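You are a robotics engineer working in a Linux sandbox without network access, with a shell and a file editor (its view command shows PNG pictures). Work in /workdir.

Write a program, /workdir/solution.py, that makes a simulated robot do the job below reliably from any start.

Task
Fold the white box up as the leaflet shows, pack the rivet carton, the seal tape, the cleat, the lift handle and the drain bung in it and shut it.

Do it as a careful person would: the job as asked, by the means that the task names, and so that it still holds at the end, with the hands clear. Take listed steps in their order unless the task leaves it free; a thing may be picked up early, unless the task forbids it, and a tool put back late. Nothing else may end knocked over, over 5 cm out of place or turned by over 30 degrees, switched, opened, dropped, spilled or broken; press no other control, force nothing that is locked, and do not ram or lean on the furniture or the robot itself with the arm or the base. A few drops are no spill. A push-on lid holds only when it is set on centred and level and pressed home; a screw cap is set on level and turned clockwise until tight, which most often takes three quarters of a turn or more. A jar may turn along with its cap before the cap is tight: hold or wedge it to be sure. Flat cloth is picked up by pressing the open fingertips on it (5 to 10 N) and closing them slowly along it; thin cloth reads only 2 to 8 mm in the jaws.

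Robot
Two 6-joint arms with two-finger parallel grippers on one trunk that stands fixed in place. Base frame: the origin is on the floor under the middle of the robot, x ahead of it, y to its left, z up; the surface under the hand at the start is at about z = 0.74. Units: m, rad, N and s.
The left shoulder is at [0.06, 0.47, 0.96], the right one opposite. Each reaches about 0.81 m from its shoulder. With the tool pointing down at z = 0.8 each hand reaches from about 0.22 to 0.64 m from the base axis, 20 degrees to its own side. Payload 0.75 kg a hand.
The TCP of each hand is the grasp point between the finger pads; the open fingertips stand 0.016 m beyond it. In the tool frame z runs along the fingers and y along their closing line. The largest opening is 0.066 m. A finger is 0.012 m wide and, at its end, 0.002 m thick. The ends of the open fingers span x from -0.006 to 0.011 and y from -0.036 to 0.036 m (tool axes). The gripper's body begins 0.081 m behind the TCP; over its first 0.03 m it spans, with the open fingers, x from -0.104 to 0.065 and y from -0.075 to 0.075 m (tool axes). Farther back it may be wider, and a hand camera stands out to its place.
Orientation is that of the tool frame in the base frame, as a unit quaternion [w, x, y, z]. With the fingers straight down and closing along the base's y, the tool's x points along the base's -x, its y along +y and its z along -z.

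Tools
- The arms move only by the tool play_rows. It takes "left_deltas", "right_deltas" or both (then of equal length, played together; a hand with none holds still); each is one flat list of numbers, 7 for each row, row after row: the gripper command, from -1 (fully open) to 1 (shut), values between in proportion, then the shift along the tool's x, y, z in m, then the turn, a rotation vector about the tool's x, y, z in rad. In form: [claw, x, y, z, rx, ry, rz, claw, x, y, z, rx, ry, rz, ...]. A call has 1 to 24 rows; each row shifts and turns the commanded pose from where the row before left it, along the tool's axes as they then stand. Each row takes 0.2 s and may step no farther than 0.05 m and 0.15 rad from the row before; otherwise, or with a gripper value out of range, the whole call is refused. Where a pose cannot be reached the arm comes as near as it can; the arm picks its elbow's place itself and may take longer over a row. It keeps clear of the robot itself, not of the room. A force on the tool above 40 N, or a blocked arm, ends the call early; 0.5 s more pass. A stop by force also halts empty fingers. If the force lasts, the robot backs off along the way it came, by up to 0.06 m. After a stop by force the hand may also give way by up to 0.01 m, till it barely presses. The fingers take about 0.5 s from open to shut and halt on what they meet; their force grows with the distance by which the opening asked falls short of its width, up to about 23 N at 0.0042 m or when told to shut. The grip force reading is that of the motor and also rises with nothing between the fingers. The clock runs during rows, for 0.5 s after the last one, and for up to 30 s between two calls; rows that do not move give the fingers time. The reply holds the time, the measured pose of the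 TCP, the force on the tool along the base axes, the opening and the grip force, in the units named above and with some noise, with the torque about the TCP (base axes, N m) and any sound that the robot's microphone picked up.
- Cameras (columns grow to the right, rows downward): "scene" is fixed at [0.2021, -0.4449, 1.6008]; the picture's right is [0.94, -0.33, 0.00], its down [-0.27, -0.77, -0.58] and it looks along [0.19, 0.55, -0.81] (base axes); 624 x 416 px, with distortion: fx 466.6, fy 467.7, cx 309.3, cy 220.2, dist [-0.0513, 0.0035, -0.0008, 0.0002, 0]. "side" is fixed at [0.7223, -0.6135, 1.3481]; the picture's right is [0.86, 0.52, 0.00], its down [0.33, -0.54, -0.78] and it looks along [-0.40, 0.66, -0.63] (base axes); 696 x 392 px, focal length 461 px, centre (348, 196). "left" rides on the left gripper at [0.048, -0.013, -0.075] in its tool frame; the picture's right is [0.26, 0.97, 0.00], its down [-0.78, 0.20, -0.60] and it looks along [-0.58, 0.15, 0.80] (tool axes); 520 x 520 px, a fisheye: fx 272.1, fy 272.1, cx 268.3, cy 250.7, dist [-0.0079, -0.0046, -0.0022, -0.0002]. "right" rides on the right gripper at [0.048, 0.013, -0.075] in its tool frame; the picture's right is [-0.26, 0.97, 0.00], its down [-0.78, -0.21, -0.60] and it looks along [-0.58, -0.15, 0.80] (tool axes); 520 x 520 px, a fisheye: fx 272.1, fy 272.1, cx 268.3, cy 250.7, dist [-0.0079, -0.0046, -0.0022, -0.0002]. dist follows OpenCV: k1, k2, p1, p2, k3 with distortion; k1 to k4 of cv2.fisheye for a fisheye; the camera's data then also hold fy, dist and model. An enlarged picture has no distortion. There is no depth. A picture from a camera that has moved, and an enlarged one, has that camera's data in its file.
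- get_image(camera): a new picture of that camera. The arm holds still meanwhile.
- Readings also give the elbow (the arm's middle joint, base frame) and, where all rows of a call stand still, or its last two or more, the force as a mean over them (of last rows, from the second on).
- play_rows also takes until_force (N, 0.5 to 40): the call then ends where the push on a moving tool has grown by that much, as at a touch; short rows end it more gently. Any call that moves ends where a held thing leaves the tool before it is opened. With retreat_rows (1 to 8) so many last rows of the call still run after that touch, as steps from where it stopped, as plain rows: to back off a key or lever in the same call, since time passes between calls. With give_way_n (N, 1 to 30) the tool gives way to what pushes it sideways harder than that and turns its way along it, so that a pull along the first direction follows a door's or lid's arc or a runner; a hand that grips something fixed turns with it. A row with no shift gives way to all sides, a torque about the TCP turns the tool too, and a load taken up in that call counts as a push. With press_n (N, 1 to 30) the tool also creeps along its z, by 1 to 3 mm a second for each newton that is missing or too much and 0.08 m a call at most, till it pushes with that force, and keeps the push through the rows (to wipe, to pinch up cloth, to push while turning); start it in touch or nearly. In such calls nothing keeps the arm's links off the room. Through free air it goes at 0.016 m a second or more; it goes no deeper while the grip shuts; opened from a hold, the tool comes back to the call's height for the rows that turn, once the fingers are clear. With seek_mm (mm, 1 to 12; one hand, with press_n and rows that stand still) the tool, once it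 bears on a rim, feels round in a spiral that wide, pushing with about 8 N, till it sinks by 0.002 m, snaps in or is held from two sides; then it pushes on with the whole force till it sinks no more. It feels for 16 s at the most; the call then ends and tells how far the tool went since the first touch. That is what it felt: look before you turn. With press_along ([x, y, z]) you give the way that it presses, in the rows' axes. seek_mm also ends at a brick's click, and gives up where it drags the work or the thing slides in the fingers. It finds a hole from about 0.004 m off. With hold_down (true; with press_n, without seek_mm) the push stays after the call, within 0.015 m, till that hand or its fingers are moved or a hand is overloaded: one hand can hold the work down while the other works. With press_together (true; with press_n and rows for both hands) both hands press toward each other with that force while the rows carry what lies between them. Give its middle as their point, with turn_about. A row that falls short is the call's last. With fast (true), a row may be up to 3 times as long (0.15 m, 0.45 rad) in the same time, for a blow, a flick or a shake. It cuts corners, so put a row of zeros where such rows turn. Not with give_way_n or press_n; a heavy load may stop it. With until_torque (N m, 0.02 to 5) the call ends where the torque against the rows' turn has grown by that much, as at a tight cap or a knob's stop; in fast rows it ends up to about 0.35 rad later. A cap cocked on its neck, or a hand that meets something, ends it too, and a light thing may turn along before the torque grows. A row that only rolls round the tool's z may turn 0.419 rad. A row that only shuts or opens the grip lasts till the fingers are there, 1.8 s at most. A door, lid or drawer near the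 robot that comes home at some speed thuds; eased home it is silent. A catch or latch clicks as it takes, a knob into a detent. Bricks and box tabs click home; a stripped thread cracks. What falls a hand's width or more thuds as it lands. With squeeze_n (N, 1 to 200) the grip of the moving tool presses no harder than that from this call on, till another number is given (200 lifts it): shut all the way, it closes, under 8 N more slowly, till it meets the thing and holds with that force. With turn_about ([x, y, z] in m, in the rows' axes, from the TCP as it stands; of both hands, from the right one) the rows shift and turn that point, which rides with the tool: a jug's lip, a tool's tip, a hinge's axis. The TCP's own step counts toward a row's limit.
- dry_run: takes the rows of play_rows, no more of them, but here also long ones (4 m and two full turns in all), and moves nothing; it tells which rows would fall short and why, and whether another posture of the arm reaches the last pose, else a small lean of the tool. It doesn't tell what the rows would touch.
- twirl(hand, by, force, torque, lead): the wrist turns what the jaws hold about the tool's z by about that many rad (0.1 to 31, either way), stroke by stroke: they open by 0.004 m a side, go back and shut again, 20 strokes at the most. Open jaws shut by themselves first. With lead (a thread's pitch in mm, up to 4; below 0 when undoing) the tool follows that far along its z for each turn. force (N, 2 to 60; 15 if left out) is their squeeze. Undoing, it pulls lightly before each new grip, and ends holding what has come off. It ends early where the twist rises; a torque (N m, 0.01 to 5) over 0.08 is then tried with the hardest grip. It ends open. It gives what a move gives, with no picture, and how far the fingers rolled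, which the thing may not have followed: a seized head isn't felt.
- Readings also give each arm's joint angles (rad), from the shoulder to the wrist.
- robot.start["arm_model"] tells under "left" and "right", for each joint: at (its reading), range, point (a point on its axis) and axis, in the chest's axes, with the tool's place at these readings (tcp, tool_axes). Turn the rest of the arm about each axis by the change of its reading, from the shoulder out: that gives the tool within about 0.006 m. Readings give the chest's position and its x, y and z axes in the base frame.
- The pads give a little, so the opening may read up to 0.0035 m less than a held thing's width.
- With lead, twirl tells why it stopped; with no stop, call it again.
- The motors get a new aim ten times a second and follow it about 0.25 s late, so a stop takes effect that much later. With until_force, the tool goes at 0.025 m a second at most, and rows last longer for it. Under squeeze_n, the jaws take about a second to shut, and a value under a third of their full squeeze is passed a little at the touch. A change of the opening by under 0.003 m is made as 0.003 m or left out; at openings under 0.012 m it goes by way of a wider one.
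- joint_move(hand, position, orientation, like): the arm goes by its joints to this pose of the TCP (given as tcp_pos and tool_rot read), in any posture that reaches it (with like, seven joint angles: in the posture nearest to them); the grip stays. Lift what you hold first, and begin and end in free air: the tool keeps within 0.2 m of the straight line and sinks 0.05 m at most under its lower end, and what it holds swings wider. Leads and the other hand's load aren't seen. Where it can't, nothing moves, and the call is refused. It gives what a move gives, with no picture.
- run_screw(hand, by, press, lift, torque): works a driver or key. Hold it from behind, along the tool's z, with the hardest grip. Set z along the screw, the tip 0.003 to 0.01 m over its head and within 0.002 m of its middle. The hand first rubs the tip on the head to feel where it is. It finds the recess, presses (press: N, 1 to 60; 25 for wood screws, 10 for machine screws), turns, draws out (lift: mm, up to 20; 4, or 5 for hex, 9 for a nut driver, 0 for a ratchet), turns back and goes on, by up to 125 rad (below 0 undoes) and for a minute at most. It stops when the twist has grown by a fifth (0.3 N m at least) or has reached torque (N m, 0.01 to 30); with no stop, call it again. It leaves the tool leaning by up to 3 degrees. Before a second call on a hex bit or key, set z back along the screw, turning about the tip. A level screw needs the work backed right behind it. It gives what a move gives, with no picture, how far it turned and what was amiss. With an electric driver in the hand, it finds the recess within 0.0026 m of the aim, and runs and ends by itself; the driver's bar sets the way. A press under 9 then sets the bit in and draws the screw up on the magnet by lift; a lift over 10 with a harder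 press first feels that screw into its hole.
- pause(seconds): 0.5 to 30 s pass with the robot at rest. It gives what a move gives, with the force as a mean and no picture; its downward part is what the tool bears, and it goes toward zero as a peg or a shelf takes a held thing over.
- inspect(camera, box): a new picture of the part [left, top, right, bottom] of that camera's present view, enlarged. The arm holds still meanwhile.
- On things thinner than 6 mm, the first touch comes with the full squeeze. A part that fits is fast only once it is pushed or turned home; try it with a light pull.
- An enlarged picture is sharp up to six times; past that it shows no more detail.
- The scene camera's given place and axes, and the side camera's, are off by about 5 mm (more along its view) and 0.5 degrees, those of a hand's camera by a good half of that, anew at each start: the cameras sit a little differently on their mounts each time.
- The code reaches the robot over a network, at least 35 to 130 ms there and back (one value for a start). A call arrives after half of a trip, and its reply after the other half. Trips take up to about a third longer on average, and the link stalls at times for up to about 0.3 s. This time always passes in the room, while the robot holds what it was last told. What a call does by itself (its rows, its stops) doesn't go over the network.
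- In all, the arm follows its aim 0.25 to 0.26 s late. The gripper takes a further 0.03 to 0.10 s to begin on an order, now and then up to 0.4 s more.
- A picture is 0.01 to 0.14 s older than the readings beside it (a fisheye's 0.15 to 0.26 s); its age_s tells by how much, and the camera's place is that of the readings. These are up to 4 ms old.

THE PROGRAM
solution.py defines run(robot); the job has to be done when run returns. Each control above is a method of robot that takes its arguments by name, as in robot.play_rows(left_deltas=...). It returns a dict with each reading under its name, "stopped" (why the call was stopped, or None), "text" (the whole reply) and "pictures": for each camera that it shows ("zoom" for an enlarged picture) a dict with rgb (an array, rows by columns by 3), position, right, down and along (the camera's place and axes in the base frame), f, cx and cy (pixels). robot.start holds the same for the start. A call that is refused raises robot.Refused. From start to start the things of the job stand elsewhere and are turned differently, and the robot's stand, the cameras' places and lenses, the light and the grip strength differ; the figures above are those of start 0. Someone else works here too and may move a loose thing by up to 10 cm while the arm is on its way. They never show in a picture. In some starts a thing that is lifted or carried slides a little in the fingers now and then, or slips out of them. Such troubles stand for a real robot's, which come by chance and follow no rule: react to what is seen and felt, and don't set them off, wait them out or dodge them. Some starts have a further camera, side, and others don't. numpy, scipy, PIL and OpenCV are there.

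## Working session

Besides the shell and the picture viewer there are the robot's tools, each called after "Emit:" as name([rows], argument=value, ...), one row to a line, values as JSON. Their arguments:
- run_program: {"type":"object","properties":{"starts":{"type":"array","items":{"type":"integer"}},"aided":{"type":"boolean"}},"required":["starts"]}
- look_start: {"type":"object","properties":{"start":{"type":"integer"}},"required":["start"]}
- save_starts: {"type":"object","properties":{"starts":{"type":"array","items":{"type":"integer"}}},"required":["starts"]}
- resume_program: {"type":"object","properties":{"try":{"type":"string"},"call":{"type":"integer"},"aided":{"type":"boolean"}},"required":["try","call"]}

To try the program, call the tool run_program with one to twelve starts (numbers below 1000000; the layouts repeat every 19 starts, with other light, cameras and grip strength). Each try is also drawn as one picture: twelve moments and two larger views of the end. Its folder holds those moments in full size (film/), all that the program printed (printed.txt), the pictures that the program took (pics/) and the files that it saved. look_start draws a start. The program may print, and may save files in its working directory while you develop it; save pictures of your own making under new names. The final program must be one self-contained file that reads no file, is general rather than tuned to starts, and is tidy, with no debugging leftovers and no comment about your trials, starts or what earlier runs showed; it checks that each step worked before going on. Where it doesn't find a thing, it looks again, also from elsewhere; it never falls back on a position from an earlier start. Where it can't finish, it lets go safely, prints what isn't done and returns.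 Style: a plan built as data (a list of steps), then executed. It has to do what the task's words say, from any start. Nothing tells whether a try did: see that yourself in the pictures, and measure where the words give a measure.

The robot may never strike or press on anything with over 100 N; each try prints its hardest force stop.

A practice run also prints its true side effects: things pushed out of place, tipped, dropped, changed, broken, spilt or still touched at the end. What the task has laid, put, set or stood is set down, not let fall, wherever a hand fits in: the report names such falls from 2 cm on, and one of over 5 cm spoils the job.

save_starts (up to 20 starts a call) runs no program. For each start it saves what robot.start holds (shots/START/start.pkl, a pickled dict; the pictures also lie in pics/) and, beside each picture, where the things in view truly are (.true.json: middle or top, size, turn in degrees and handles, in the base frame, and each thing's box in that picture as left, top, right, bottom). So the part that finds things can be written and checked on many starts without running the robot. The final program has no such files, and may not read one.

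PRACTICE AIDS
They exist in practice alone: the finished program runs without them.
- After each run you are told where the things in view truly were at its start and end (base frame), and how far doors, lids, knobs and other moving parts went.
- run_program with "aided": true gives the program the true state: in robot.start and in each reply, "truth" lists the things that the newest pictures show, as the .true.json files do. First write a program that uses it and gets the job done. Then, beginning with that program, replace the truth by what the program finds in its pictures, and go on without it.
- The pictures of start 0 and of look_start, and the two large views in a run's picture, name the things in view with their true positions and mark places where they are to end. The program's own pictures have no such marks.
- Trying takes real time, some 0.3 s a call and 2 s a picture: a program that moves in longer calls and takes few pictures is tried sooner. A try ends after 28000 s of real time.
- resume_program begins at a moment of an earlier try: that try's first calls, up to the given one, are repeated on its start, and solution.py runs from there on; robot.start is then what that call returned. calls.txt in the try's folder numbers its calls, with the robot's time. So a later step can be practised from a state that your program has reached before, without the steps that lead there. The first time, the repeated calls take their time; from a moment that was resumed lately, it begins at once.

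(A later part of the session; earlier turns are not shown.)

Emit:
run_program(starts=[1,2,3,5,7,14], aided=true)

```text
start 1: the program ran to its end; ended at 996 s after 556 calls; force stops 1, the hardest at 46 N; side effects: kit box roll is still touched; picture: runs/068_start1/film.png
truly, at the start (base frame, m): white box middle [0.31, 0.175, 0.741], turned -1.0 degrees; rivet carton middle [0.394, -0.08, 0.75], turned -134.0 degrees; white box inside top [0.31, 0.177, 0.743], turned -1.0 degrees; seal tape middle [0.524, -0.23, 0.749], turned -107.0 degrees; cleat middle [0.368, -0.257, 0.749], turned 150.0 degrees; lift handle middle [0.513, -0.061, 0.75], turned 115.0 degrees; drain bung middle [0.295, -0.109, 0.75], turned 32.0 degrees; voltmeter middle [0.455, -0.345, 0.754], turned -86.0 degrees; lamp rocker middle [0.37, -0.33, 0.759], turned -87.0 degrees; cube relay middle [0.53, -0.355, 0.758], turned -85.0 degrees; lamp rocker middle [0.37, -0.386, 0.759], turned -94.0 degrees; power outlet barrel middle [0.455, -0.42, 0.76], turned -90.0 degrees; cube relay middle [0.53, -0.421, 0.758], turned -93.0 degrees; lamp rocker middle [0.37, -0.442, 0.759], turned -88.0 degrees; white box front wall middle [0.308, 0.074, 0.741], turned to -0.0 degrees (shut 90.0, open 0.0); white box wall top middle [0.307, 0.046, 0.741], turned to -0.0 degrees (shut 90.0, open 0.0)
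truly, at the end (base frame, m): white box middle [0.346, -0.215, 0.868], turned 1.0 degrees; rivet carton middle [0.323, -0.143, 0.768], turned -57.0 degrees; seal tape middle [0.307, -0.161, 0.782], turned 27.0 degrees; cleat middle [0.266, -0.154, 0.759], turned -52.0 degrees; lift handle middle [0.423, 0.078, 0.747], turned -99.0 degrees; drain bung middle [0.319, -0.051, 0.765], turned -9.0 degrees; white box wall top middle [0.313, -0.152, 0.932], turned to 32.8 degrees (shut 90.0, open 0.0); white box front wall middle [0.312, -0.179, 0.935], turned to 83.5 degrees (shut 90.0, open 0.0); white box inner wall middle [0.324, -0.148, 0.909], turned to 52.3 degrees (shut 90.0, open 0.0); white box right front ear middle [0.38, -0.178, 0.962], turned to 89.0 degrees (shut 90.0, open 0.0); white box left front ear middle [0.246, -0.177, 0.895], turned to 88.2 degrees (shut 90.0, open 0.0); white box right side middle [0.439, -0.19, 0.911], turned to 87.7 degrees (shut 90.0, open 0.0); white box left side middle [0.253, -0.193, 0.817], turned to 80.5 degrees (shut 90.0, open 0.0); white box lid middle [0.385, -0.109, 0.786], turned to 17.7 degrees (shut 90.0, open 0.0); white box right lid wing middle [0.462, -0.104, 0.845], turned to 94.6 degrees (shut 90.0, open 0.0); white box back wall middle [0.383, -0.204, 0.794], turned to 80.7 degrees (shut 90.0, open 0.0)
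truly, parts that move: white box front wall turns from 90 (shut) to 0 (open) degrees: -0 at the start, -3.1 to 90.7 on the way, 83.5 at the end; white box wall top turns from 90 (shut) to 0 (open) degrees: -0 at the start, -0.1 to 97.5 on the way, 32.8 at the end; white box lid flap turns from 90 (shut) to 0 (open) degrees: 0 at the start, -15.9 to 117.2 on the way, 65 at the end; white box lid turns from 90 (shut) to 0 (open) degrees: 0 at the start, -8.8 to 66.8 on the way, 17.7 at the end; white box left lid wing turns from 90 (shut) to 0 (open) degrees: 0 at the start, 0 to 166.5 on the way, 96.2 at the end; white box back wall turns from 90 (shut) to 0 (open) degrees: -0 at the start, -1 to 90.7 on the way, 80.7 at the end; white box right back ear turns from 90 (shut) to 0 (open) degrees: 0 at the start, -27.7 to 151.9 on the way, 88.7 at the end; white box right side turns from 90 (shut) to 0 (open) degrees: 0 at the start, 0 to 147.9 on the way, 87.7 at the end

start 2: the program ran to its end; ended at 673 s after 390 calls; force stops 0; side effects: kit box is still touched; kit box front is still touched; kit box roll is still touched; kit box inner is still touched; picture: runs/068_start2/film.png
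truly, at the start (base frame, m): white box middle [0.385, 0.121, 0.741], turned -11.0 degrees; rivet carton middle [0.479, -0.115, 0.75], turned 160.0 degrees; white box inside top [0.386, 0.123, 0.743], turned -11.0 degrees; seal tape middle [0.472, -0.257, 0.749], turned -120.0 degrees; cleat middle [0.576, -0.063, 0.749], turned 158.0 degrees; lift handle middle [0.625, -0.219, 0.75], turned -1.0 degrees; drain bung middle [0.357, -0.17, 0.75], turned 26.0 degrees; voltmeter middle [0.455, -0.345, 0.754], turned -86.0 degrees; cube relay middle [0.53, -0.355, 0.758], turned -85.0 degrees; lamp rocker middle [0.37, -0.33, 0.759], turned -87.0 degrees; power outlet barrel middle [0.455, -0.42, 0.76], turned -90.0 degrees; lamp rocker middle [0.37, -0.386, 0.759], turned -94.0 degrees; cube relay middle [0.53, -0.421, 0.758], turned -93.0 degrees; lamp rocker middle [0.37, -0.442, 0.759], turned -88.0 degrees; main switch grip middle [0.455, -0.488, 0.756], turned -96.0 degrees; white box left side middle [0.261, 0.145, 0.741], turned to 0.0 degrees (shut 90.0, open 0.0)
truly, at the end (base frame, m): white box middle [0.336, 0.105, 0.751], turned 7.0 degrees; rivet carton middle [0.479, -0.115, 0.75], turned 160.0 degrees; white box inside top [0.335, 0.107, 0.752], turned 7.0 degrees; seal tape middle [0.472, -0.257, 0.749], turned -120.0 degrees; cleat middle [0.576, -0.063, 0.749], turned 158.0 degrees; lift handle middle [0.625, -0.219, 0.75], turned -1.0 degrees; drain bung middle [0.357, -0.17, 0.75], turned 26.0 degrees; white box front wall middle [0.344, 0.021, 0.774], turned to 72.7 degrees (shut 90.0, open 0.0); white box inner wall middle [0.339, 0.039, 0.804], turned to 82.9 degrees (shut 90.0, open 0.0); white box wall top middle [0.342, 0.014, 0.801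], turned to 23.9 degrees (shut 90.0, open 0.0); white box right front ear middle [0.416, 0.039, 0.784], turned to 87.1 degrees (shut 90.0, open 0.0); white box left front ear middle [0.268, 0.022, 0.771], turned to 86.9 degrees (shut 90.0, open 0.0); white box right side middle [0.436, 0.117, 0.785], turned to 84.9 degrees (shut 90.0, open 0.0); white box left side middle [0.231, 0.092, 0.766], turned to 84.5 degrees (shut 90.0, open 0.0); white box right back ear middle [0.4, 0.189, 0.784], turned to 85.1 degrees (shut 90.0, open 0.0); white box left back ear middle [0.249, 0.171, 0.771], turned to 85.2 degrees (shut 90.0, open 0.0)
truly, parts that move: white box left side turns from 90 (shut) to 0 (open) degrees: 0 at the start, 0 to 147.7 on the way, 84.5 at the end; white box left lid wing turns from 90 (shut) to 0 (open) degrees: 0 at the start, 0 to 0 on the way, 0 at the end; white box lid flap turns from 90 (shut) to 0 (open) degrees: 0 at the start, 0 to 0.8 on the way, 0.8 at the end; white box back wall turns from 90 (shut) to 0 (open) degrees: -0 at the start, -1.1 to 4.6 on the way, 0.3 at the end; white box lid turns from 90 (shut) to 0 (open) degrees: 0 at the start, -0.4 to 0 on the way, -0.3 at the end; white box left back ear turns from 90 (shut) to 0 (open) degrees: 0 at the start, -26.8 to 154.6 on the way, 85.2 at the end; white box right back ear turns from 90 (shut) to 0 (open) degrees: 0 at the start, -18.4 to 154.5 on the way, 85.1 at the end; white box right lid wing turns from 90 (shut) to 0 (open) degrees: 0 at the start, 0 to 0.2 on the way, 0.2 at the end

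start 3: the program ran to its end; ended at 257 s after 149 calls; force stops 0; side effects: kit box front is still touched; picture: runs/068_start3/film.png
truly, at the start (base frame, m): white box middle [0.336, 0.142, 0.741], turned 24.0 degrees; rivet carton middle [0.4, -0.235, 0.75], turned 0.0 degrees; white box inside top [0.336, 0.144, 0.743], turned 24.0 degrees; seal tape middle [0.334, -0.148, 0.749], turned 163.0 degrees; cleat middle [0.498, -0.054, 0.749], turned -15.0 degrees; lift handle middle [0.548, -0.193, 0.75], turned 118.0 degrees; drain bung middle [0.45, -0.172, 0.75], turned -18.0 degrees; white box right side middle [0.451, 0.194, 0.741], turned to 0.0 degrees (shut 90.0, open 0.0); lamp rocker middle [0.32, -0.28, 0.759], turned -87.0 degrees; white box front wall middle [0.378, 0.05, 0.741], turned to -0.0 degrees (shut 90.0, open 0.0); white box right front ear middle [0.493, 0.101, 0.741], turned to -0.0 degrees (shut 90.0, open 0.0); voltmeter middle [0.405, -0.295, 0.754], turned -86.0 degrees; white box back wall middle [0.295, 0.235, 0.741], turned to -0.0 degrees (shut 90.0, open 0.0); white box wall top middle [0.389, 0.025, 0.741], turned to -0.0 degrees (shut 90.0, open 0.0); white box right back ear middle [0.41, 0.286, 0.741], turned to 0.0 degrees (shut 90.0, open 0.0); white box inner wall middle [0.401, 0.0, 0.741], turned to -0.0 degrees (shut 90.0, open 0.0)
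truly, at the end (base frame, m): white box middle [0.286, 0.175, 0.742], turned 27.0 degrees; rivet carton middle [0.4, -0.235, 0.75], turned 0.0 degrees; white box inside top [0.285, 0.177, 0.743], turned 27.0 degrees; seal tape middle [0.334, -0.148, 0.749], turned 163.0 degrees; cleat middle [0.498, -0.054, 0.749], turned -15.0 degrees; lift handle middle [0.548, -0.193, 0.75], turned 118.0 degrees; drain bung middle [0.45, -0.172, 0.75], turned -18.0 degrees; white box front wall middle [0.332, 0.085, 0.741], turned to -0.0 degrees (shut 90.0, open 0.0); white box wall top middle [0.345, 0.06, 0.741], turned to 0.4 degrees (shut 90.0, open 0.0); white box inner wall middle [0.357, 0.036, 0.742], turned to 0.5 degrees (shut 90.0, open 0.0); white box right side middle [0.376, 0.221, 0.766], turned to 89.3 degrees (shut 90.0, open 0.0); white box left front ear middle [0.22, 0.027, 0.742], turned to 0.0 degrees (shut 90.0, open 0.0); white box right front ear middle [0.431, 0.136, 0.766], turned to -19.5 degrees (shut 90.0, open 0.0); white box right back ear middle [0.34, 0.314, 0.766], turned to -19.7 degrees (shut 90.0, open 0.0); white box left side middle [0.173, 0.118, 0.742], turned to 0.5 degrees (shut 90.0, open 0.0); white box back wall middle [0.24, 0.265, 0.742], turned to -0.0 degrees (shut 90.0, open 0.0)
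truly, parts that move: white box right side turns from 90 (shut) to 0 (open) degrees: 0 at the start, 0 to 153 on the way, 89.3 at the end; white box front wall turns from 90 (shut) to 0 (open) degrees: -0 at the start, -1.1 to -0 on the way, -0 at the end; white box right front ear turns from 90 (shut) to 0 (open) degrees: -0 at the start, -43.9 to -0 on the way, -19.5 at the end; white box back wall turns from 90 (shut) to 0 (open) degrees: -0 at the start, -0 to 0.3 on the way, -0 at the end; white box wall top turns from 90 (shut) to 0 (open) degrees: -0 at the start, -0.2 to 0.4 on the way, 0.4 at the end; white box right back ear turns from 90 (shut) to 0 (open) degrees: 0 at the start, -44.3 to 0 on the way, -19.7 at the end; white box inner wall turns from 90 (shut) to 0 (open) degrees: -0 at the start, -0 to 0.7 on the way, 0.5 at the end; white box lid flap turns from 90 (shut) to 0 (open) degrees: 0 at the start, 0 to 0 on the way, 0 at the end

start 5: the program ran to its end; ended at 1050 s after 554 calls; force stops 0; side effects: none; picture: runs/068_start5/film.png
truly, at the start (base frame, m): white box middle [0.388, 0.142, 0.741], turned -21.0 degrees; rivet carton middle [0.361, -0.146, 0.75], turned 108.0 degrees; white box inside top [0.389, 0.144, 0.743], turned -21.0 degrees; seal tape middle [0.649, -0.194, 0.749], turned -98.0 degrees; cleat middle [0.51, -0.297, 0.749], turned 33.0 degrees; lift handle middle [0.499, -0.057, 0.75], turned 178.0 degrees; drain bung middle [0.538, -0.183, 0.75], turned 31.0 degrees; white box front wall middle [0.352, 0.048, 0.741], turned to -0.0 degrees (shut 90.0, open 0.0); white box wall top middle [0.342, 0.022, 0.741], turned to -0.0 degrees (shut 90.0, open 0.0); white box inner wall middle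 [0.333, -0.004, 0.741], turned to -0.0 degrees (shut 90.0, open 0.0); white box left front ear middle [0.234, 0.091, 0.741], turned to -0.0 degrees (shut 90.0, open 0.0); white box left side middle [0.27, 0.187, 0.741], turned to 0.0 degrees (shut 90.0, open 0.0); white box right front ear middle [0.47, 0.002, 0.741], turned to -0.0 degrees (shut 90.0, open 0.0); white box right side middle [0.506, 0.098, 0.741], turned to 0.0 degrees (shut 90.0, open 0.0); white box back wall middle [0.424, 0.237, 0.741], turned to -0.0 degrees (shut 90.0, open 0.0); white box left back ear middle [0.305, 0.281, 0.741], turned to 0.0 degrees (shut 90.0, open 0.0)
truly, at the end (base frame, m): white box middle [0.373, 0.068, 0.741], turned -14.0 degrees; rivet carton middle [0.406, 0.065, 0.753], turned 79.0 degrees; white box inside top [0.374, 0.069, 0.743], turned -14.0 degrees; seal tape middle [0.348, 0.048, 0.752], turned -29.0 degrees; cleat middle [0.313, 0.081, 0.752], turned 77.0 degrees; lift handle middle [0.441, 0.051, 0.753], turned -103.0 degrees; drain bung middle [0.365, 0.105, 0.753], turned 79.0 degrees; lamp rocker middle [0.42, -0.38, 0.759], turned -87.0 degrees; lamp rocker middle [0.42, -0.436, 0.759], turned -94.0 degrees; lamp rocker middle [0.42, -0.492, 0.759], turned -88.0 degrees; white box left lid wing middle [0.299, 0.162, 0.849], turned to 94.5 degrees (shut 90.0, open 0.0); white box lid flap middle [0.389, 0.129, 0.935], turned to 30.2 degrees (shut 90.0, open 0.0); horn rocker middle [0.42, -0.548, 0.759], turned -92.0 degrees; white box lid middle [0.396, 0.157, 0.85], turned to 50.6 degrees (shut 90.0, open 0.0); voltmeter middle [0.505, -0.395, 0.754], turned -86.0 degrees; power outlet barrel middle [0.505, -0.47, 0.76], turned -90.0 degrees
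truly, parts that move: white box front wall turns from 90 (shut) to 0 (open) degrees: -0 at the start, -3.6 to 90.5 on the way, 89.4 at the end; white box wall top turns from 90 (shut) to 0 (open) degrees: -0 at the start, -0.1 to 97.5 on the way, 86.1 at the end; white box inner wall turns from 90 (shut) to 0 (open) degrees: -0 at the start, -0 to 109.8 on the way, 93 at the end; white box left front ear turns from 90 (shut) to 0 (open) degrees: -0 at the start, -26.9 to 152.9 on the way, 89.6 at the end; white box left side turns from 90 (shut) to 0 (open) degrees: 0 at the start, 0 to 147.9 on the way, 89.7 at the end; white box right front ear turns from 90 (shut) to 0 (open) degrees: -0 at the start, -26.9 to 152.1 on the way, 89.6 at the end; white box right side turns from 90 (shut) to 0 (open) degrees: 0 at the start, 0 to 147.8 on the way, 89.9 at the end; white box back wall turns from 90 (shut) to 0 (open) degrees: -0 at the start, -1.1 to 90.6 on the way, 90.6 at the end

start 7: the program ran to its end; ended at 842 s after 456 calls; force stops 0; side effects: none; picture: runs/068_start7/film.png
truly, at the start (base frame, m): white box middle [0.354, 0.163, 0.741], turned 20.0 degrees; rivet carton middle [0.525, -0.121, 0.75], turned 4.0 degrees; white box inside top [0.353, 0.165, 0.743], turned 20.0 degrees; seal tape middle [0.54, -0.244, 0.749], turned -53.0 degrees; cleat middle [0.602, -0.03, 0.749], turned 145.0 degrees; lift handle middle [0.435, -0.082, 0.75], turned -31.0 degrees; drain bung middle [0.323, -0.115, 0.75], turned 19.0 degrees; lamp rocker middle [0.37, -0.33, 0.759], turned -87.0 degrees; white box left side middle [0.235, 0.121, 0.741], turned to 0.0 degrees (shut 90.0, open 0.0); white box front wall middle [0.388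, 0.068, 0.741], turned to -0.0 degrees (shut 90.0, open 0.0); white box back wall middle [0.32, 0.259, 0.741], turned to -0.0 degrees (shut 90.0, open 0.0); voltmeter middle [0.455, -0.345, 0.754], turned -86.0 degrees; lamp rocker middle [0.37, -0.386, 0.759], turned -94.0 degrees; white box wall top middle [0.397, 0.042, 0.741], turned to -0.0 degrees (shut 90.0, open 0.0); white box left front ear middle [0.269, 0.025, 0.741], turned to -0.0 degrees (shut 90.0, open 0.0); white box left back ear middle [0.201, 0.216, 0.741], turned to 0.0 degrees (shut 90.0, open 0.0)
truly, at the end (base frame, m): white box middle [0.332, 0.057, 0.741], turned 7.0 degrees; rivet carton middle [0.364, 0.068, 0.753], turned 96.0 degrees; white box inside top [0.332, 0.058, 0.743], turned 7.0 degrees; seal tape middle [0.312, 0.037, 0.752], turned -129.0 degrees; cleat middle [0.609, -0.019, 0.749], turned 144.0 degrees; lift handle middle [0.435, -0.082, 0.75], turned -31.0 degrees; drain bung middle [0.323, -0.115, 0.75], turned 19.0 degrees; white box lid flap middle [0.306, 0.273, 0.883], turned to 63.5 degrees (shut 90.0, open 0.0); white box right lid wing middle [0.409, 0.228, 0.831], turned to 92.9 degrees (shut 90.0, open 0.0); white box lid middle [0.312, 0.227, 0.815], turned to 12.0 degrees (shut 90.0, open 0.0); white box left lid wing middle [0.219, 0.205, 0.831], turned to 95.5 degrees (shut 90.0, open 0.0); white box wall top middle [0.341, -0.016, 0.791], turned to 81.8 degrees (shut 90.0, open 0.0); white box front wall middle [0.341, -0.02, 0.766], turned to 89.5 degrees (shut 90.0, open 0.0); white box inner wall middle [0.341, -0.013, 0.767], turned to 97.3 degrees (shut 90.0, open 0.0); white box left front ear middle [0.269, -0.025, 0.766], turned to 89.6 degrees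 (shut 90.0, open 0.0); white box right back ear middle [0.397, 0.14, 0.766], turned to 86.1 degrees (shut 90.0, open 0.0)
truly, parts that move: white box left side turns from 90 (shut) to 0 (open) degrees: 0 at the start, 0 to 148.3 on the way, 90 at the end; white box front wall turns from 90 (shut) to 0 (open) degrees: -0 at the start, -3 to 90.5 on the way, 89.5 at the end; white box back wall turns from 90 (shut) to 0 (open) degrees: -0 at the start, -1 to 30.7 on the way, 30.7 at the end; white box wall top turns from 90 (shut) to 0 (open) degrees: -0 at the start, -0.1 to 97.5 on the way, 81.8 at the end; white box left front ear turns from 90 (shut) to 0 (open) degrees: -0 at the start, -27.6 to 153.3 on the way, 89.6 at the end; white box left back ear turns from 90 (shut) to 0 (open) degrees: 0 at the start, -27.8 to 154.9 on the way, 86.4 at the end; white box lid flap turns from 90 (shut) to 0 (open) degrees: 0 at the start, -12.2 to 113.9 on the way, 63.5 at the end; white box lid turns from 90 (shut) to 0 (open) degrees: -0 at the start, -0.8 to 30.9 on the way, 12 at the end

start 14: the program ran to its end; ended at 646 s after 376 calls; force stops 0; side effects: kit box front is still touched; kit box inner is still touched; kit box left dust is still touched; picture: runs/068_start14/film.png
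truly, at the start (base frame, m): white box middle [0.423, 0.274, 0.741], turned -19.0 degrees; rivet carton middle [0.64, 0.089, 0.75], turned 65.0 degrees; white box inside top [0.423, 0.276, 0.743], turned -19.0 degrees; seal tape middle [0.5, 0.009, 0.749], turned 42.0 degrees; cleat middle [0.401, -0.061, 0.749], turned -170.0 degrees; lift handle middle [0.431, -0.177, 0.75], turned 175.0 degrees; drain bung middle [0.538, -0.121, 0.75], turned -26.0 degrees; white box inner wall middle [0.373, 0.126, 0.741], turned to -0.0 degrees (shut 90.0, open 0.0); white box wall top middle [0.382, 0.152, 0.741], turned to -0.0 degrees (shut 90.0, open 0.0); white box front wall middle [0.391, 0.178, 0.741], turned to -0.0 degrees (shut 90.0, open 0.0); white box left front ear middle [0.271, 0.217, 0.741], turned to -0.0 degrees (shut 90.0, open 0.0); white box left side middle [0.303, 0.315, 0.741], turned to 0.0 degrees (shut 90.0, open 0.0); white box right front ear middle [0.51, 0.137, 0.741], turned to -0.0 degrees (shut 90.0, open 0.0); white box right side middle [0.542, 0.234, 0.741], turned to 0.0 degrees (shut 90.0, open 0.0); lamp rocker middle [0.42, -0.23, 0.759], turned -87.0 degrees; white box back wall middle [0.455, 0.37, 0.741], turned to -0.0 degrees (shut 90.0, open 0.0)
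truly, at the end (base frame, m): white box middle [0.328, 0.094, 0.767], turned 5.0 degrees; rivet carton middle [0.64, 0.089, 0.75], turned 65.0 degrees; white box inside top [0.328, 0.095, 0.769], turned 5.0 degrees; seal tape middle [0.501, -0.002, 0.749], turned 47.0 degrees; cleat middle [0.401, -0.061, 0.749], turned -170.0 degrees; lift handle middle [0.431, -0.177, 0.75], turned 175.0 degrees; drain bung middle [0.538, -0.121, 0.75], turned -26.0 degrees; white box inner wall middle [0.335, 0.02, 0.768], turned to 100.8 degrees (shut 90.0, open 0.0); white box front wall middle [0.335, 0.014, 0.765], turned to 89.6 degrees (shut 90.0, open 0.0); white box wall top middle [0.336, 0.009, 0.789], turned to 79.7 degrees (shut 90.0, open 0.0); white box left front ear middle [0.263, 0.011, 0.766], turned to 89.6 degrees (shut 90.0, open 0.0); white box right front ear middle [0.407, 0.023, 0.766], turned to 89.6 degrees (shut 90.0, open 0.0); white box left side middle [0.227, 0.077, 0.79], turned to 89.1 degrees (shut 90.0, open 0.0); white box lid flap middle [0.304, 0.375, 0.759], turned to 1.3 degrees (shut 90.0, open 0.0); white box right side middle [0.43, 0.095, 0.79], turned to 89.2 degrees (shut 90.0, open 0.0); white box left back ear middle [0.249, 0.151, 0.815], turned to 85.2 degrees (shut 90.0, open 0.0)
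truly, parts that move: white box inner wall turns from 90 (shut) to 0 (open) degrees: -0 at the start, -0 to 109.9 on the way, 100.8 at the end; white box wall top turns from 90 (shut) to 0 (open) degrees: -0 at the start, -0.1 to 97.6 on the way, 79.7 at the end; white box front wall turns from 90 (shut) to 0 (open) degrees: -0 at the start, -1.6 to 91 on the way, 89.6 at the end; white box left front ear turns from 90 (shut) to 0 (open) degrees: -0 at the start, -29.6 to 154.7 on the way, 89.6 at the end; white box left side turns from 90 (shut) to 0 (open) degrees: 0 at the start, -0.5 to 149.1 on the way, 89.1 at the end; white box right front ear turns from 90 (shut) to 0 (open) degrees: -0 at the start, -22.4 to 154.8 on the way, 89.6 at the end; white box right side turns from 90 (shut) to 0 (open) degrees: 0 at the start, 0 to 146.2 on the way, 89.2 at the end; white box back wall turns from 90 (shut) to 0 (open) degrees: -0 at the start, -21.3 to 3.8 on the way, -6.4 at the end
```

```bash
cd /workdir; bash dev/t.sh 068; cat dev/p.sh dev/o.sh
```

```text
# 068_start1 464 pack the drain bung t=854.5
?? call 26 (-2, 'right joints', 19) survey>tour
TROUBLE 278 fold the far wing - the box is not seen where it should be ['fold_wing', 'watch']
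?? call 378 (-2, 'left deck', 0) ready_tray>make_room>drag>let_go
TROUBLE 489 shut the lid - the box was not found ['shut_lid', 'find_box']
!! call 525 ['stopped in row 6 (left hand): the force on the tool passed its limit at 46 N 
TROUBLE 525 shut the lid - stopped in row 6 (left hand): the force on the tool passed its limit at 46 N 
TROUBLE 555 shut the lid - the box was not found ['find_box']
# 068_start14 312 press the tabs home t=558.9
TROUBLE 118 fold the near side up - the side did not come off the table ['fold_side', 'start_side']
?? call 275 (-2, 'left deck', 0) roll_front>make_room>drag>let_go
?? call 326 (-36, 'left table', 0) stand_lid>take
TROUBLE 325 lift the lid off the table - no room (left table) ['stand_lid', 'take']
TROUBLE 350 lift the lid off the table - the box is not seen where it should be ['stand_lid', 'watch']
TROUBLE 375 lift the lid off the table - the box is not seen where it should be ['stand_lid', 'watch']
# 068_start2 257 raise the front wall t=459.3
?? call 43 (-11, 'right things', 9) fold_side>start_side>make_room>slide>press>go
?? call 111 (-2, 'right things', 8) fold_side>start_side>make_room>drag>park>go
?? call 138 (-12, 'right things', 9) fold_side>raise_side>hold>press>go
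?? call 142 (-4, 'the other arm', 7) fold_side>raise_side
?? call 147 (-4, 'the other arm', 0) fold_side>raise_side
?? call 182 (-12, 'right things', 7) fold_ear>make_room>drag>park>go
?? call 208 (-2, 'right joints', 14) fold_ear>hold>press>go
?? call 225 (-16, 'right things', 7) raise_front>make_room>drag>park>go
?? call 263 (-4, 'left deck', 0) roll_front>make_room>drag>let_go
?? call 271 (-1, 'right things', 14) roll_front>go
!! call 284 ['stopped in row 1 (right hand): the held thing left the tool; the commanded pose is now the measured one'] stopped in row 1 (right hand): the held 
TROUBLE 296 roll the inner wall over - the box is not seen where it should be ['roll_front', 'watch']
?? call 298 (-5, 'right deck', 0) stand_back>let_go
TROUBLE 348 roll the inner wall over - the box is not seen where it should be ['roll_front', 'watch']
TROUBLE 389 roll the inner wall over - the double wall did not shut ['roll_front']
# 068_start3 40 find the blank and the things t=75.8
?? call 26 (-1, 'right joints', 19) survey>tour
TROUBLE 72 fold the far side up - the side did not come off the table ['fold_side', 'start_side']
TROUBLE 121 fold the far side up - the side does not stay up ['fold_side', 'raise_side']
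TROUBLE 148 fold the far side up - the side does not stay up ['fold_side', 'raise_side']
# 068_start5 554 take the hands away t=1049.6
?? call 162 (-1, 'left joints', 16) fold_ear>go
?? call 195 (-2, 'the other arm', 12) fold_ear>hold>press>go
?? call 198 (-1, 'right joints', 0) fold_ear>hold>press
?? call 204 (-2, 'the other arm', 4) fold_ear
# 068_start7 419 pack the seal tape t=775.3
?? call 119 (-4, 'the other arm', 7) fold_side>raise_side
?? call 124 (-6, 'the other arm', 0) fold_side>raise_side
?? call 211 (-1, 'right joints', 7) raise_front
TROUBLE 431 pack the cleat - no hand can get at the cleat ['pack']
TROUBLE 442 pack the cleat - no hand can get at the cleat ['pack']
TROUBLE 455 pack the cleat - no hand can get at the cleat ['pack']
# p.sh DIR [from-call] : compact log
awk -v f=${2:-0} '{n=0; for(i=1;i<=NF&&!n;i++) if($i ~ /^[0-9]+$/) n=$i; if($1=="place"||$1=="plan") n=last; last=n; if(n>=f) print}' $(ls -d runs/$1* | head -1)/out.txt | sed -E 's/^ *//; s/ +/ /g; s/\[ /[/g; s/== snap/==/; s/\[.stopped in row ([0-9]+) \((l|r)[a-z]* hand\): the held thing left.*/LEFT \2\1/; s/ t=[0-9.]+$//; s/\(the readings.*//' | cut -c1-${W:-170}
#!/bin/bash
# o.sh [cols h] [pic numbers...] : print the last run's output and make a montage
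d=${D:-$(ls -d runs/* | tail -1)}; echo $d; [ -z "$Q" ] && cut -c1-${W:-190} $d/out.txt | sed -E 's/ [a-z ]+=-?0\b//g'
if [ $# -ge 2 ]; then c=$1; h=$2; shift 2; if [ $# -gt 0 ]; then f=$(for n in "$@"; do ls $d/p$(printf %03d $n)_*; done); else f=$(ls $d/p[0-9]*.jpg); fi; python3 dev/mont.py $c $h $f; fi
```

```bash
cd /workdir; cat dev/moves.py
```

```text
# ---------------------------------------------------------------- the hands' moves, in the box's own axes
SIDES = {-1: "near", 1: "far"}
CARRY = 0.066


def lean(degrees, heading):
    """The fingers' direction: down, and leaning so far towards that heading (degrees)."""
    a, b = np.radians([degrees, heading])
    return np.array([np.sin(a) * np.cos(b), np.sin(a) * np.sin(b), -np.cos(a)])


def level(heading):
    return lean(90, heading)


def polar(radius, degrees):
    return radius * np.array([np.cos(np.radians(degrees)), np.sin(np.radians(degrees))])


def at(box, place, z, camera, gap, push=(0, 0, 0), finger=None):
    """A goal in the box's axes (mm); with finger, the place is that of the fingertip lying towards that heading."""
    turn, r = rz(box.yaw), aim(z, x=level(camera) if np.isscalar(camera) else camera)
    p = np.array(place, float)
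    if finger is not None:
        p -= np.sign(r[:, 1] @ level(finger)) * gap / 2 * r[:, 1]
    return Goal([*box.t[:2, 3], TABLE] + turn @ p / 1000, turn @ r, gap / 1000, turn @ push)


def resting(goal, force):
    """The goal raised so that the fingertips' lowest corner is at its height, pressing down."""
    drop = 0.0055 * abs(goal.r[2, 0]) + (goal.gap / 2 + 0.002) * abs(goal.r[2, 1])
    return goal.but(UP * drop, push=-UP * force)


def pin(box, u, v, tilt, heading, force=10, gap=50, camera=180):
    """Both fingertips press the board to the table."""
    return resting(at(box, (u, v, 3), lean(tilt, heading), heading + camera, gap), force)


def ear_pinch(box, s, u=105.2, v=-130.5, gap=36, force=5):
    """The jaws across the end of a flat front ear, the inner finger at u, in the slit beside it."""
    return at(box, (s * (u + gap / 2), v, 0 if force else 1), -UP, 90, gap, -force * UP)


def ear_roll(box, s, angles, force=5):
    """The pinched ear turns its side up. The inner finger leans on the table, which adds to the squeeze."""
    return [swung(box, SIDES[s], ear_pinch(box, s), a).but(gap=0.028, push=rz(box.yaw) @ [-0.4 * s, 0, -1] * force)
            for a in angles]


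def side_wedge(box, s, angle, clear=0, inward=0, upward=0):
    """The outer finger, slanted, reaches under a side that is barely off the table and carries its edge to angle."""
    u, up = polar(49.5, angle) - polar(49.5, max(box[SIDES[s]], 0))[1] * np.array([0.32, 1])
    return at(box, (s * (101.5 + u + clear), -62, up), lean(18, 90 + 90 * s), -90, 60, (-s * inward, 0, upward), 90 - 90 * s)


def side_push(box, s, angle, clear=0):
    """The outer finger of the open hand behind a side that stands at angle."""
    if angle < 85:
        out, up = polar(np.interp(angle, [20, 50, 85], [44, 42, 48]) + clear, angle) + [1.5, -12]
    else:
        out, up = polar(38 + 2 * s, angle) + polar(1.5 + clear, angle - 90)
    return at(box, (s * (101.5 + out), -10, max(1.5 + up, 5)), -UP, -90, 60, finger=90 - 90 * s)


def swung(box, name, goal, degrees):
    """The goal carried round a panel's crease."""
    _, points, axes = box.frames()
    pivot, turn = points[INDEX[name]], rotm(axes[INDEX[name]] * np.radians(degrees))
    return goal.but(p=pivot + turn @ (goal.p - pivot), r=turn @ goal.r)


def wall_lift(box, angle, out=0, higher=0):
    """The lower finger of the open hand under the front wall, which stands at angle."""
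    v, up = polar(np.interp(angle, [25, 60], [68, 40]), angle) + polar(1.5, angle - 90)
    return at(box, (0, -76.5 - v - out, 1.5 + up + higher), lean(45, 90), 180, 64, finger=-90)


def wall_roll(box, angle):
    """The far finger leads the inner wall over the top, through angle in all; the near one stays outside the wall."""
    up, v = polar(6.9, min(angle, 90)) + polar(37, angle) + polar(1.5 + 2.5 * (angle < 60), angle - 90)
    tilt = np.interp(angle, [100, 160], [25, 17])
    gap = min(max(v + np.interp(angle, [90, 180], [18, 8]), 30 * (angle < 90)) / np.cos(np.radians(tilt)), 65)
    push = -UP * np.interp(angle, [40, 90, 150], [0, 5, 8])
    return at(box, (0, -76.5 + v, 50.6 + up), lean(tilt, 90), 180, gap, push, finger=90)


def grip(box, name, u, v, heading, camera, gap=0, above=0):
    """The jaws across a panel's faces; place (mm) and the fingers' heading are those on the flat blank."""
    t = box.frames()[0][INDEX[name]]
    r = aim(level(heading), x=level(heading + 90 * camera))
    return Goal(t[:3, :3] @ [u, v, above] / 1000 + t[:3, 3], t[:3, :3] @ r, gap / 1000)


def ear_name(s, end):
    return SIDES[s] + (" back ear" if end > 0 else " front ear")


def ear_turn(box, s, end, angles):
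    name = ear_name(s, end)
    return [grip(box.copy({SIDES[s]: 88, name: a}), name, 127 * s, 114 * end, 90 + 90 * s, -end) for a in angles]


def front_pins(box):
    """Ways for the right hand to hold the blank down by its flat front."""
    return [pin(box, -10, -100, 38, 80, 16), pin(box, -50, -165, 38, 85, 14), pin(box, 70, -165, 32, 80, 14, 0, 90)]


def side_hands(box, s):
    """Where the hands go while a side is pushed over."""
    return {"left": [side_push(box, s, 19, 10), side_push(box, s, 150)], "right": front_pins(box)[0]}


def wall_pinch(box, tilt, aside, gap):
    """The jaws slantwise over the double wall, so that shutting them lifts the inner wall's foot."""
    z = rx(np.radians(tilt)) @ lean(aside, 0)
    return at(box, (-3, -70 + 0.3 * min(tilt, 0), 7 + 0.1 * aside + 0.2 * abs(tilt)), z, 180, gap)


def pitched(box, degrees):
    """The box tipped up on its front edge."""
    other, edge, turn = box.copy(), np.array([0, -0.078, 0]), rx(np.radians(degrees) - np.arcsin(box.t[2, 1]))
    other.t = box.t @ pose(edge - turn @ edge, turn)
    return other


def wall_grip(box, aside=28, gap=0):
    """The jaws across the double front wall."""
    return Goal(box.t[:3] @ [-0.01, -0.073, 0.02, 1], box.t[:3, :3] @ aim(lean(aside, 0), x=level(180)), gap / 1000)


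def wing_turn(box, s, angles):
    name = SIDES[s] + " wing"
    return [grip(box.copy({name: a}), name, 125 * s, 230, -90 - s * np.interp(a, [30, 135], [5, 20]), s) for a in angles]


def flap_turn(box, poses):
    """The flap held by its faces while back wall, lid and flap go through these angles."""
    return [grip(box.copy(dict(zip(("back", "lid", "flap"), p))), "flap", 0, 290, np.interp(sum(p), [60, 150], [-90, -65]), -1)
            for p in poses]


def lid_lift(box, angle, clear=0):
    """The fingers' edges behind the crease of the flap, the lid and the back wall standing at angle."""
    v, up = polar(192, angle)
    return at(box, (0, 84 + v + clear, up - 28), lean(22, -90), -90, 50)


def lid_push(box, angle, reach, force=0):
    """The fingertips on the lid, which is folded by angle, reach mm from its crease."""
    corner = 1.5 + 5.5 * abs(np.cos(np.radians(angle + 32)))
    up, v = polar(reach, -angle) + polar(corner, 90 - angle)
    return at(box, (0, 76.5 + v, 50.6 + up), lean(32, -90), -90, 50, -force * UP)


def flap_push(box, lid, flap, clear=0):
    """The shut fingertips on the outside of the flap."""
    up, v = polar(142.9, -lid) + polar(23, -lid - flap) + polar(3 + clear, 90 - lid - flap)
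    return at(box, (0, 76.5 + v, 50.6 + up), lean(50, 90), 180, 0, (0, np.interp(flap, [70, 100], [0, 4]), 0))


def wing_pinch(box, s, steps, out=0):
    """One finger on the wing's edge, the other behind the lid; each step is the wing's angle and the jaws' skew."""
    name, path = SIDES[s] + " wing", []
    for angle, skew in steps:
        along, across = polar(42, 180 - angle - skew)
        gap = across + 3 + (along + 7 * np.sign(skew)) * np.tan(np.radians(skew))
        path.append(grip(box.copy({name: 180 - skew}), name, (96.5 + along - out) * s, 225, 8 * s - 90, 1,
                         gap, gap / 2 - across - 1.5))
    return path


def side_grip(box, s, tilt=0):
    return at(box, (101.5 * s, -15, 24), lean(tilt, -90), -90, 0)


def floor_pin(box):
    return pin(box, 0, 36, 25, -90, 18, 28, 0)


def roll_path(box):
    """From behind the leaning front wall till the inner wall hangs down inside."""
    start = max(box["top"] + box["inner"], 0)
    upright = wall_roll(box, start).but(push=(0, 0, 0))
    return ([upright.but(p=swung(box, "front", upright, a).p) for a in np.linspace(min(box["front"], 60) - 112, -12, 5)]
            + [wall_roll(box, a) for a in np.linspace(start, 155, 11)])


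def ridge_press(box, u, tilt, force):
    return pin(box, u, -70, tilt, -90, force, 40, 0).but(UP * 0.05)


def wall_stop(box):
    """The shut fingertips press on the front wall's top, out of the lid's way."""
    return at(box, (0, -69, 53), lean(52, 90), 180, 0, -14 * UP)


def backed(goal, distance, gap=None):
    """The goal drawn back along the fingers."""
    return goal.but(-distance * goal.r[:, 2], gap=goal.gap if gap is None else gap, push=(0, 0, 0))


def raised(goal, height):
    """The goal raised by the steepest way along the faces of the jaws."""
    way = UP - goal.r[:, 1] * goal.r[2, 1]
    return goal.but(way * height / way[2])


def grasp(thing, t, turn, along, across):
    """The open jaws round a thing that lies at t; they are turned on it, and lean along and across their faces."""
    r = rz(np.radians(turn)) @ rx(np.radians(across)) @ ry(np.radians(along)) @ DOWN
    goal = Goal([thing.grip[0], 0, 0.003], r, min(thing.width(turn) + 0.016, OPEN))
    depth = min((thing.grip[1] - resting(goal, 0).p[2]) / -r[2, 2], 0.012)
    return goal.but(p=t[:3, :3] @ ([thing.grip[0], 0, thing.grip[1]] + depth * r[:, 2]) + t[:3, 3], r=t[:3, :3] @ r)


def slots(box, thing, turn):
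    """The two ways round in which a thing lies at its place in the box."""
    yaw = -np.radians(turn) * thing.round
    return [box.t @ pose([*thing.slot, BOARD], rz(yaw + s * np.pi / 2)) for s in (-1, 1)]


def in_tray(box, t):
    return (np.abs((inv(box.t) @ t)[:2, 3]) < [0.1, 0.073]).all()


def lid_raise(box):
    """From behind the open lid till the back wall stands and the lid begins to fold."""
    if box["lid"] < 20:
        return ([lid_lift(box, box["back"], 15)] + [lid_lift(box, a) for a in np.linspace(box["back"], 90, 6)]
                + [lid_push(box, *a) for a in ((6, 100), (10, 60), (20, 58))])
    upright = lid_push(box, box["lid"], 60)
    return [upright.but(p=swung(box, "back", upright, a).p) for a in np.linspace(box["back"] - 115, 0, 7)]


def look_down(hand, p, tilt):
    """A place to look down on the table at p from."""
    z = lean(tilt, bearing(hand, p))
    return Goal([*p[:2], TABLE] - 0.15 * z, aim(z, x=level(bearing(hand, p) + 180)), OPEN)


def bearing(hand, p):
    """The heading (degrees) from a shoulder to a point."""
    return np.degrees(np.arctan2(*(p[:2] - shoulder(hand)[:2])[::-1]))


def pad(box, hand, u, v, tilt, skew):
    """A light pin that leans away from the hand's shoulder."""
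    heading = bearing(hand, box.t @ [u / 1000, v / 1000, 0, 1]) - np.degrees(box.yaw) + skew
    return pin(box, u, v, tilt, heading, 6.5, 30)


def slot_reach(box, hand, thing):
    return {hand: at(box, (*thing.slot * 1000, 6), lean(25 * (hand == "right"), 90), 270, thing.grip[2] * 1000 + 20)}
```

```bash
cd /workdir; W=220 bash dev/p.sh 068_start3 40; cat dev/rewatch.py; sed -n '/^def compare/,/^def /p' dev/devtools.py
```

```text
thing 40 rivet carton 0.78 off[0 0]0 tilt 0
thing 40 seal tape 0.90 off[1 -1]-9 tilt 0
thing 40 cleat 0.81 off[0 -1]-0 tilt 0
thing 40 lift handle 0.80 off[2 -2]-1 tilt 0
thing 40 drain bung 0.75 off[1 -1]-1 tilt 11
== 40 find the blank and the things
place -23 > 5 [305. 180. 17.] ['6 left joints@0', '15 right joints@0']
seen 51 924/972 off[1 -2]0
seen 56 777/822 off[1 -2]0
64 roll | l [118. -129.4 11.9] e[0.8 1.1 -4.7] F[3.7 0.1 20.1] g25.2
pic 65 off[3 7]2
seen 72 772/826 far~0 off[1 -2]1 far=0
TROUBLE 72 fold the far side up - the side did not come off the table ['fold_side', 'start_side']
pic 73 off[1 -2]1
seen 83 1292/1375 far~-1 ffe~0 fbe~0 off[1 -1]0 far=0 fbe=0
seen 88 720/772 off[1 -2]1
93 roll | l [114.7 -128.4 13.3] e[-2.4 2.1 -3.3] F[0.8 4.3 24.5] g32.5
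pic 94 off[-12 -1]5 far=45
!! call 95 LEFT l3
seen 102 705/753 far~20 off[1 -2]0 far=21
115 over | l [41.3 -11.9 17.9] e[9.6 -1.9 11.5] F[1.8 6.5 24.2] g60.3
pic 116 off[1 -1]0 far=153 fbe=-44 ffe=-44
seen 121 502/793 far~48 ffe~-12 fbe~-6 off[1 -2]-0 far=89(48) fbe=-19(-6) ffe=-19(-12)
TROUBLE 121 fold the far side up - the side does not stay up ['fold_side', 'raise_side']
pic 122 off[1 -2]-0
seen 134 775/1182 far~48 ffe~5 fbe~-7 off[1 -2]0 far=89(48) fbe=-19(-7)
142 over | l [39.1 -9.6 20.1] e[5.4 0.4 5.4] F[1.7 3.1 14.5] g60.3
pic 143 off[1 -1]0 far=152 fbe=-44 ffe=-43
seen 148 481/836 far~42 ffe~2 fbe~-5 off[0 -3]-0 far=89(42) fbe=-20(-5) ffe=-20(2)
TROUBLE 148 fold the far side up - the side does not stay up ['fold_side', 'raise_side']
pic 149 off[0 -3]-0
== 149 end
exec(open('/workdir/dev/vt.py').read())
import sys
for run in sys.argv[1:]:
    j,log=load(run); out=[]
    for n,e in log.items():
        if 'watch' in e and e['watch'][1]:
            b,V,loose,es=watch_at(run,n); tb,seen=true_box(es,b); m,s=locate(b,V,.025,loose)
            out+=[f'{short(k)}{b[k]:.0f}'+(f'/{tb[k]:.0f}@{n}' if abs(tb[k]-b[k])>3 else '') for k in loose if k in seen]
    print(run,*out)
def compare(box, views, matched, sought, loose):
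    T = [t for e in JOB.rig.robot.log[-len(views):] for t in e.get('truth') or []]
    JOB.rig.robot.truth = list({t['name']: t for t in T}.values()); old, JOB.box = JOB.box, box
    JOB.rig.robot.log[-1]['watch'] = (len(views), loose)
    print('    seen', JOB.rig.robot.n, f'{matched.sum()}/{sought.sum()}', *[f'{short(n)}~{JOB.box[n]:.0f}' for n in loose or ()], truth_line(True, loose or ())); JOB.box = old


def note_thing(thing, score, t):
```

```bash
cd /workdir; sed -n '/^def locate/,$p' dev/vision.py | head -90; grep -n "^def \|^class \|    def " dev/vision.py
```

```text
def locate(box, views, shift, loose):
    """Fit the box to pictures; it may be off by shift (m), and the creases in loose anywhere in their ranges."""
    firm = np.flatnonzero(~CARRIED[EDGE_PANEL][:, [INDEX[name] for name in loose]].any(1))
    seek_place(box, views, shift, min(7 * shift, 0.6), firm)
    if shift > 0.04:
        seek_place(box, views, 0.02, 0.14, firm)
    for name, (low, high) in loose.items():
        seek_crease(box, views, name, low, high)
    creases = np.radians([0] + [0 if name in box.locked else 5 if name in loose else 2 for name in NAMES[1:]])
    refine(box, views, (7, 5, 4, 3, 2, 2), [0.004, 0.004, 0, 0, 0, 0.025], creases, [0.0005] * 3 + [0.002] * 3)
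    return sum(v.matched.astype(int) for v in views), sum(v.sought.astype(int) for v in views)
8:def box_panels():
10:    def both(half):
24:        def at(points):
43:def cut_edges(step=0.004):
59:def carried_by():
71:def in_polygon(p, poly):
79:class Box:
82:    def __init__(self, x, y, yaw):
86:    def copy(self, angles=()):
93:    def put(self, x, y, yaw):
98:    def lock(self):
104:    def lid_angles(self):
108:    def yaw(self):
111:    def __getitem__(self, name):
114:    def __setitem__(self, name, degrees):
117:    def frames(self):
129:    def seen_edges(self, eye, pick=slice(None)):
143:class View(Camera):
146:    def __init__(self, pic, name, q=None):
159:    def to_rim(self):
168:    def to_line(self):
173:    def support(self, p, n, slack):
181:    def rims(self, box, pick=slice(None)):
192:    def facing(self, p, normal):
198:    def evidence(self, box, pick):
208:def nudged(t, x):
212:def difference(a, b):
216:def refine(box, views, reaches, place, creases, slack):
255:def seek_place(box, views, shift, turn, pick=slice(None)):
268:def seek_crease(box, views, name, low, high):
272:    def score(angle):
278:def table_grid(centre, half, cell, z):
284:def find_blank(views, centre, half, yaws, cell=0.005):
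311:def sight_blank(view, box):
322:def finger_outline():
332:def find_mount(views, nominal):
337:    def pixels(x, points):
341:    def outline(x):
346:    def contrast(x):
363:class Calibration:
368:    def __init__(self, start):
373:    def footing(self, hand):
378:    def tool(self, hand, q):
381:    def joints(self, hand, tool):
384:    def camera(self, name, q, given):
389:    def add(self, views, box):
404:        def misfit(y):
416:def locate(box, views, shift, loose):
```

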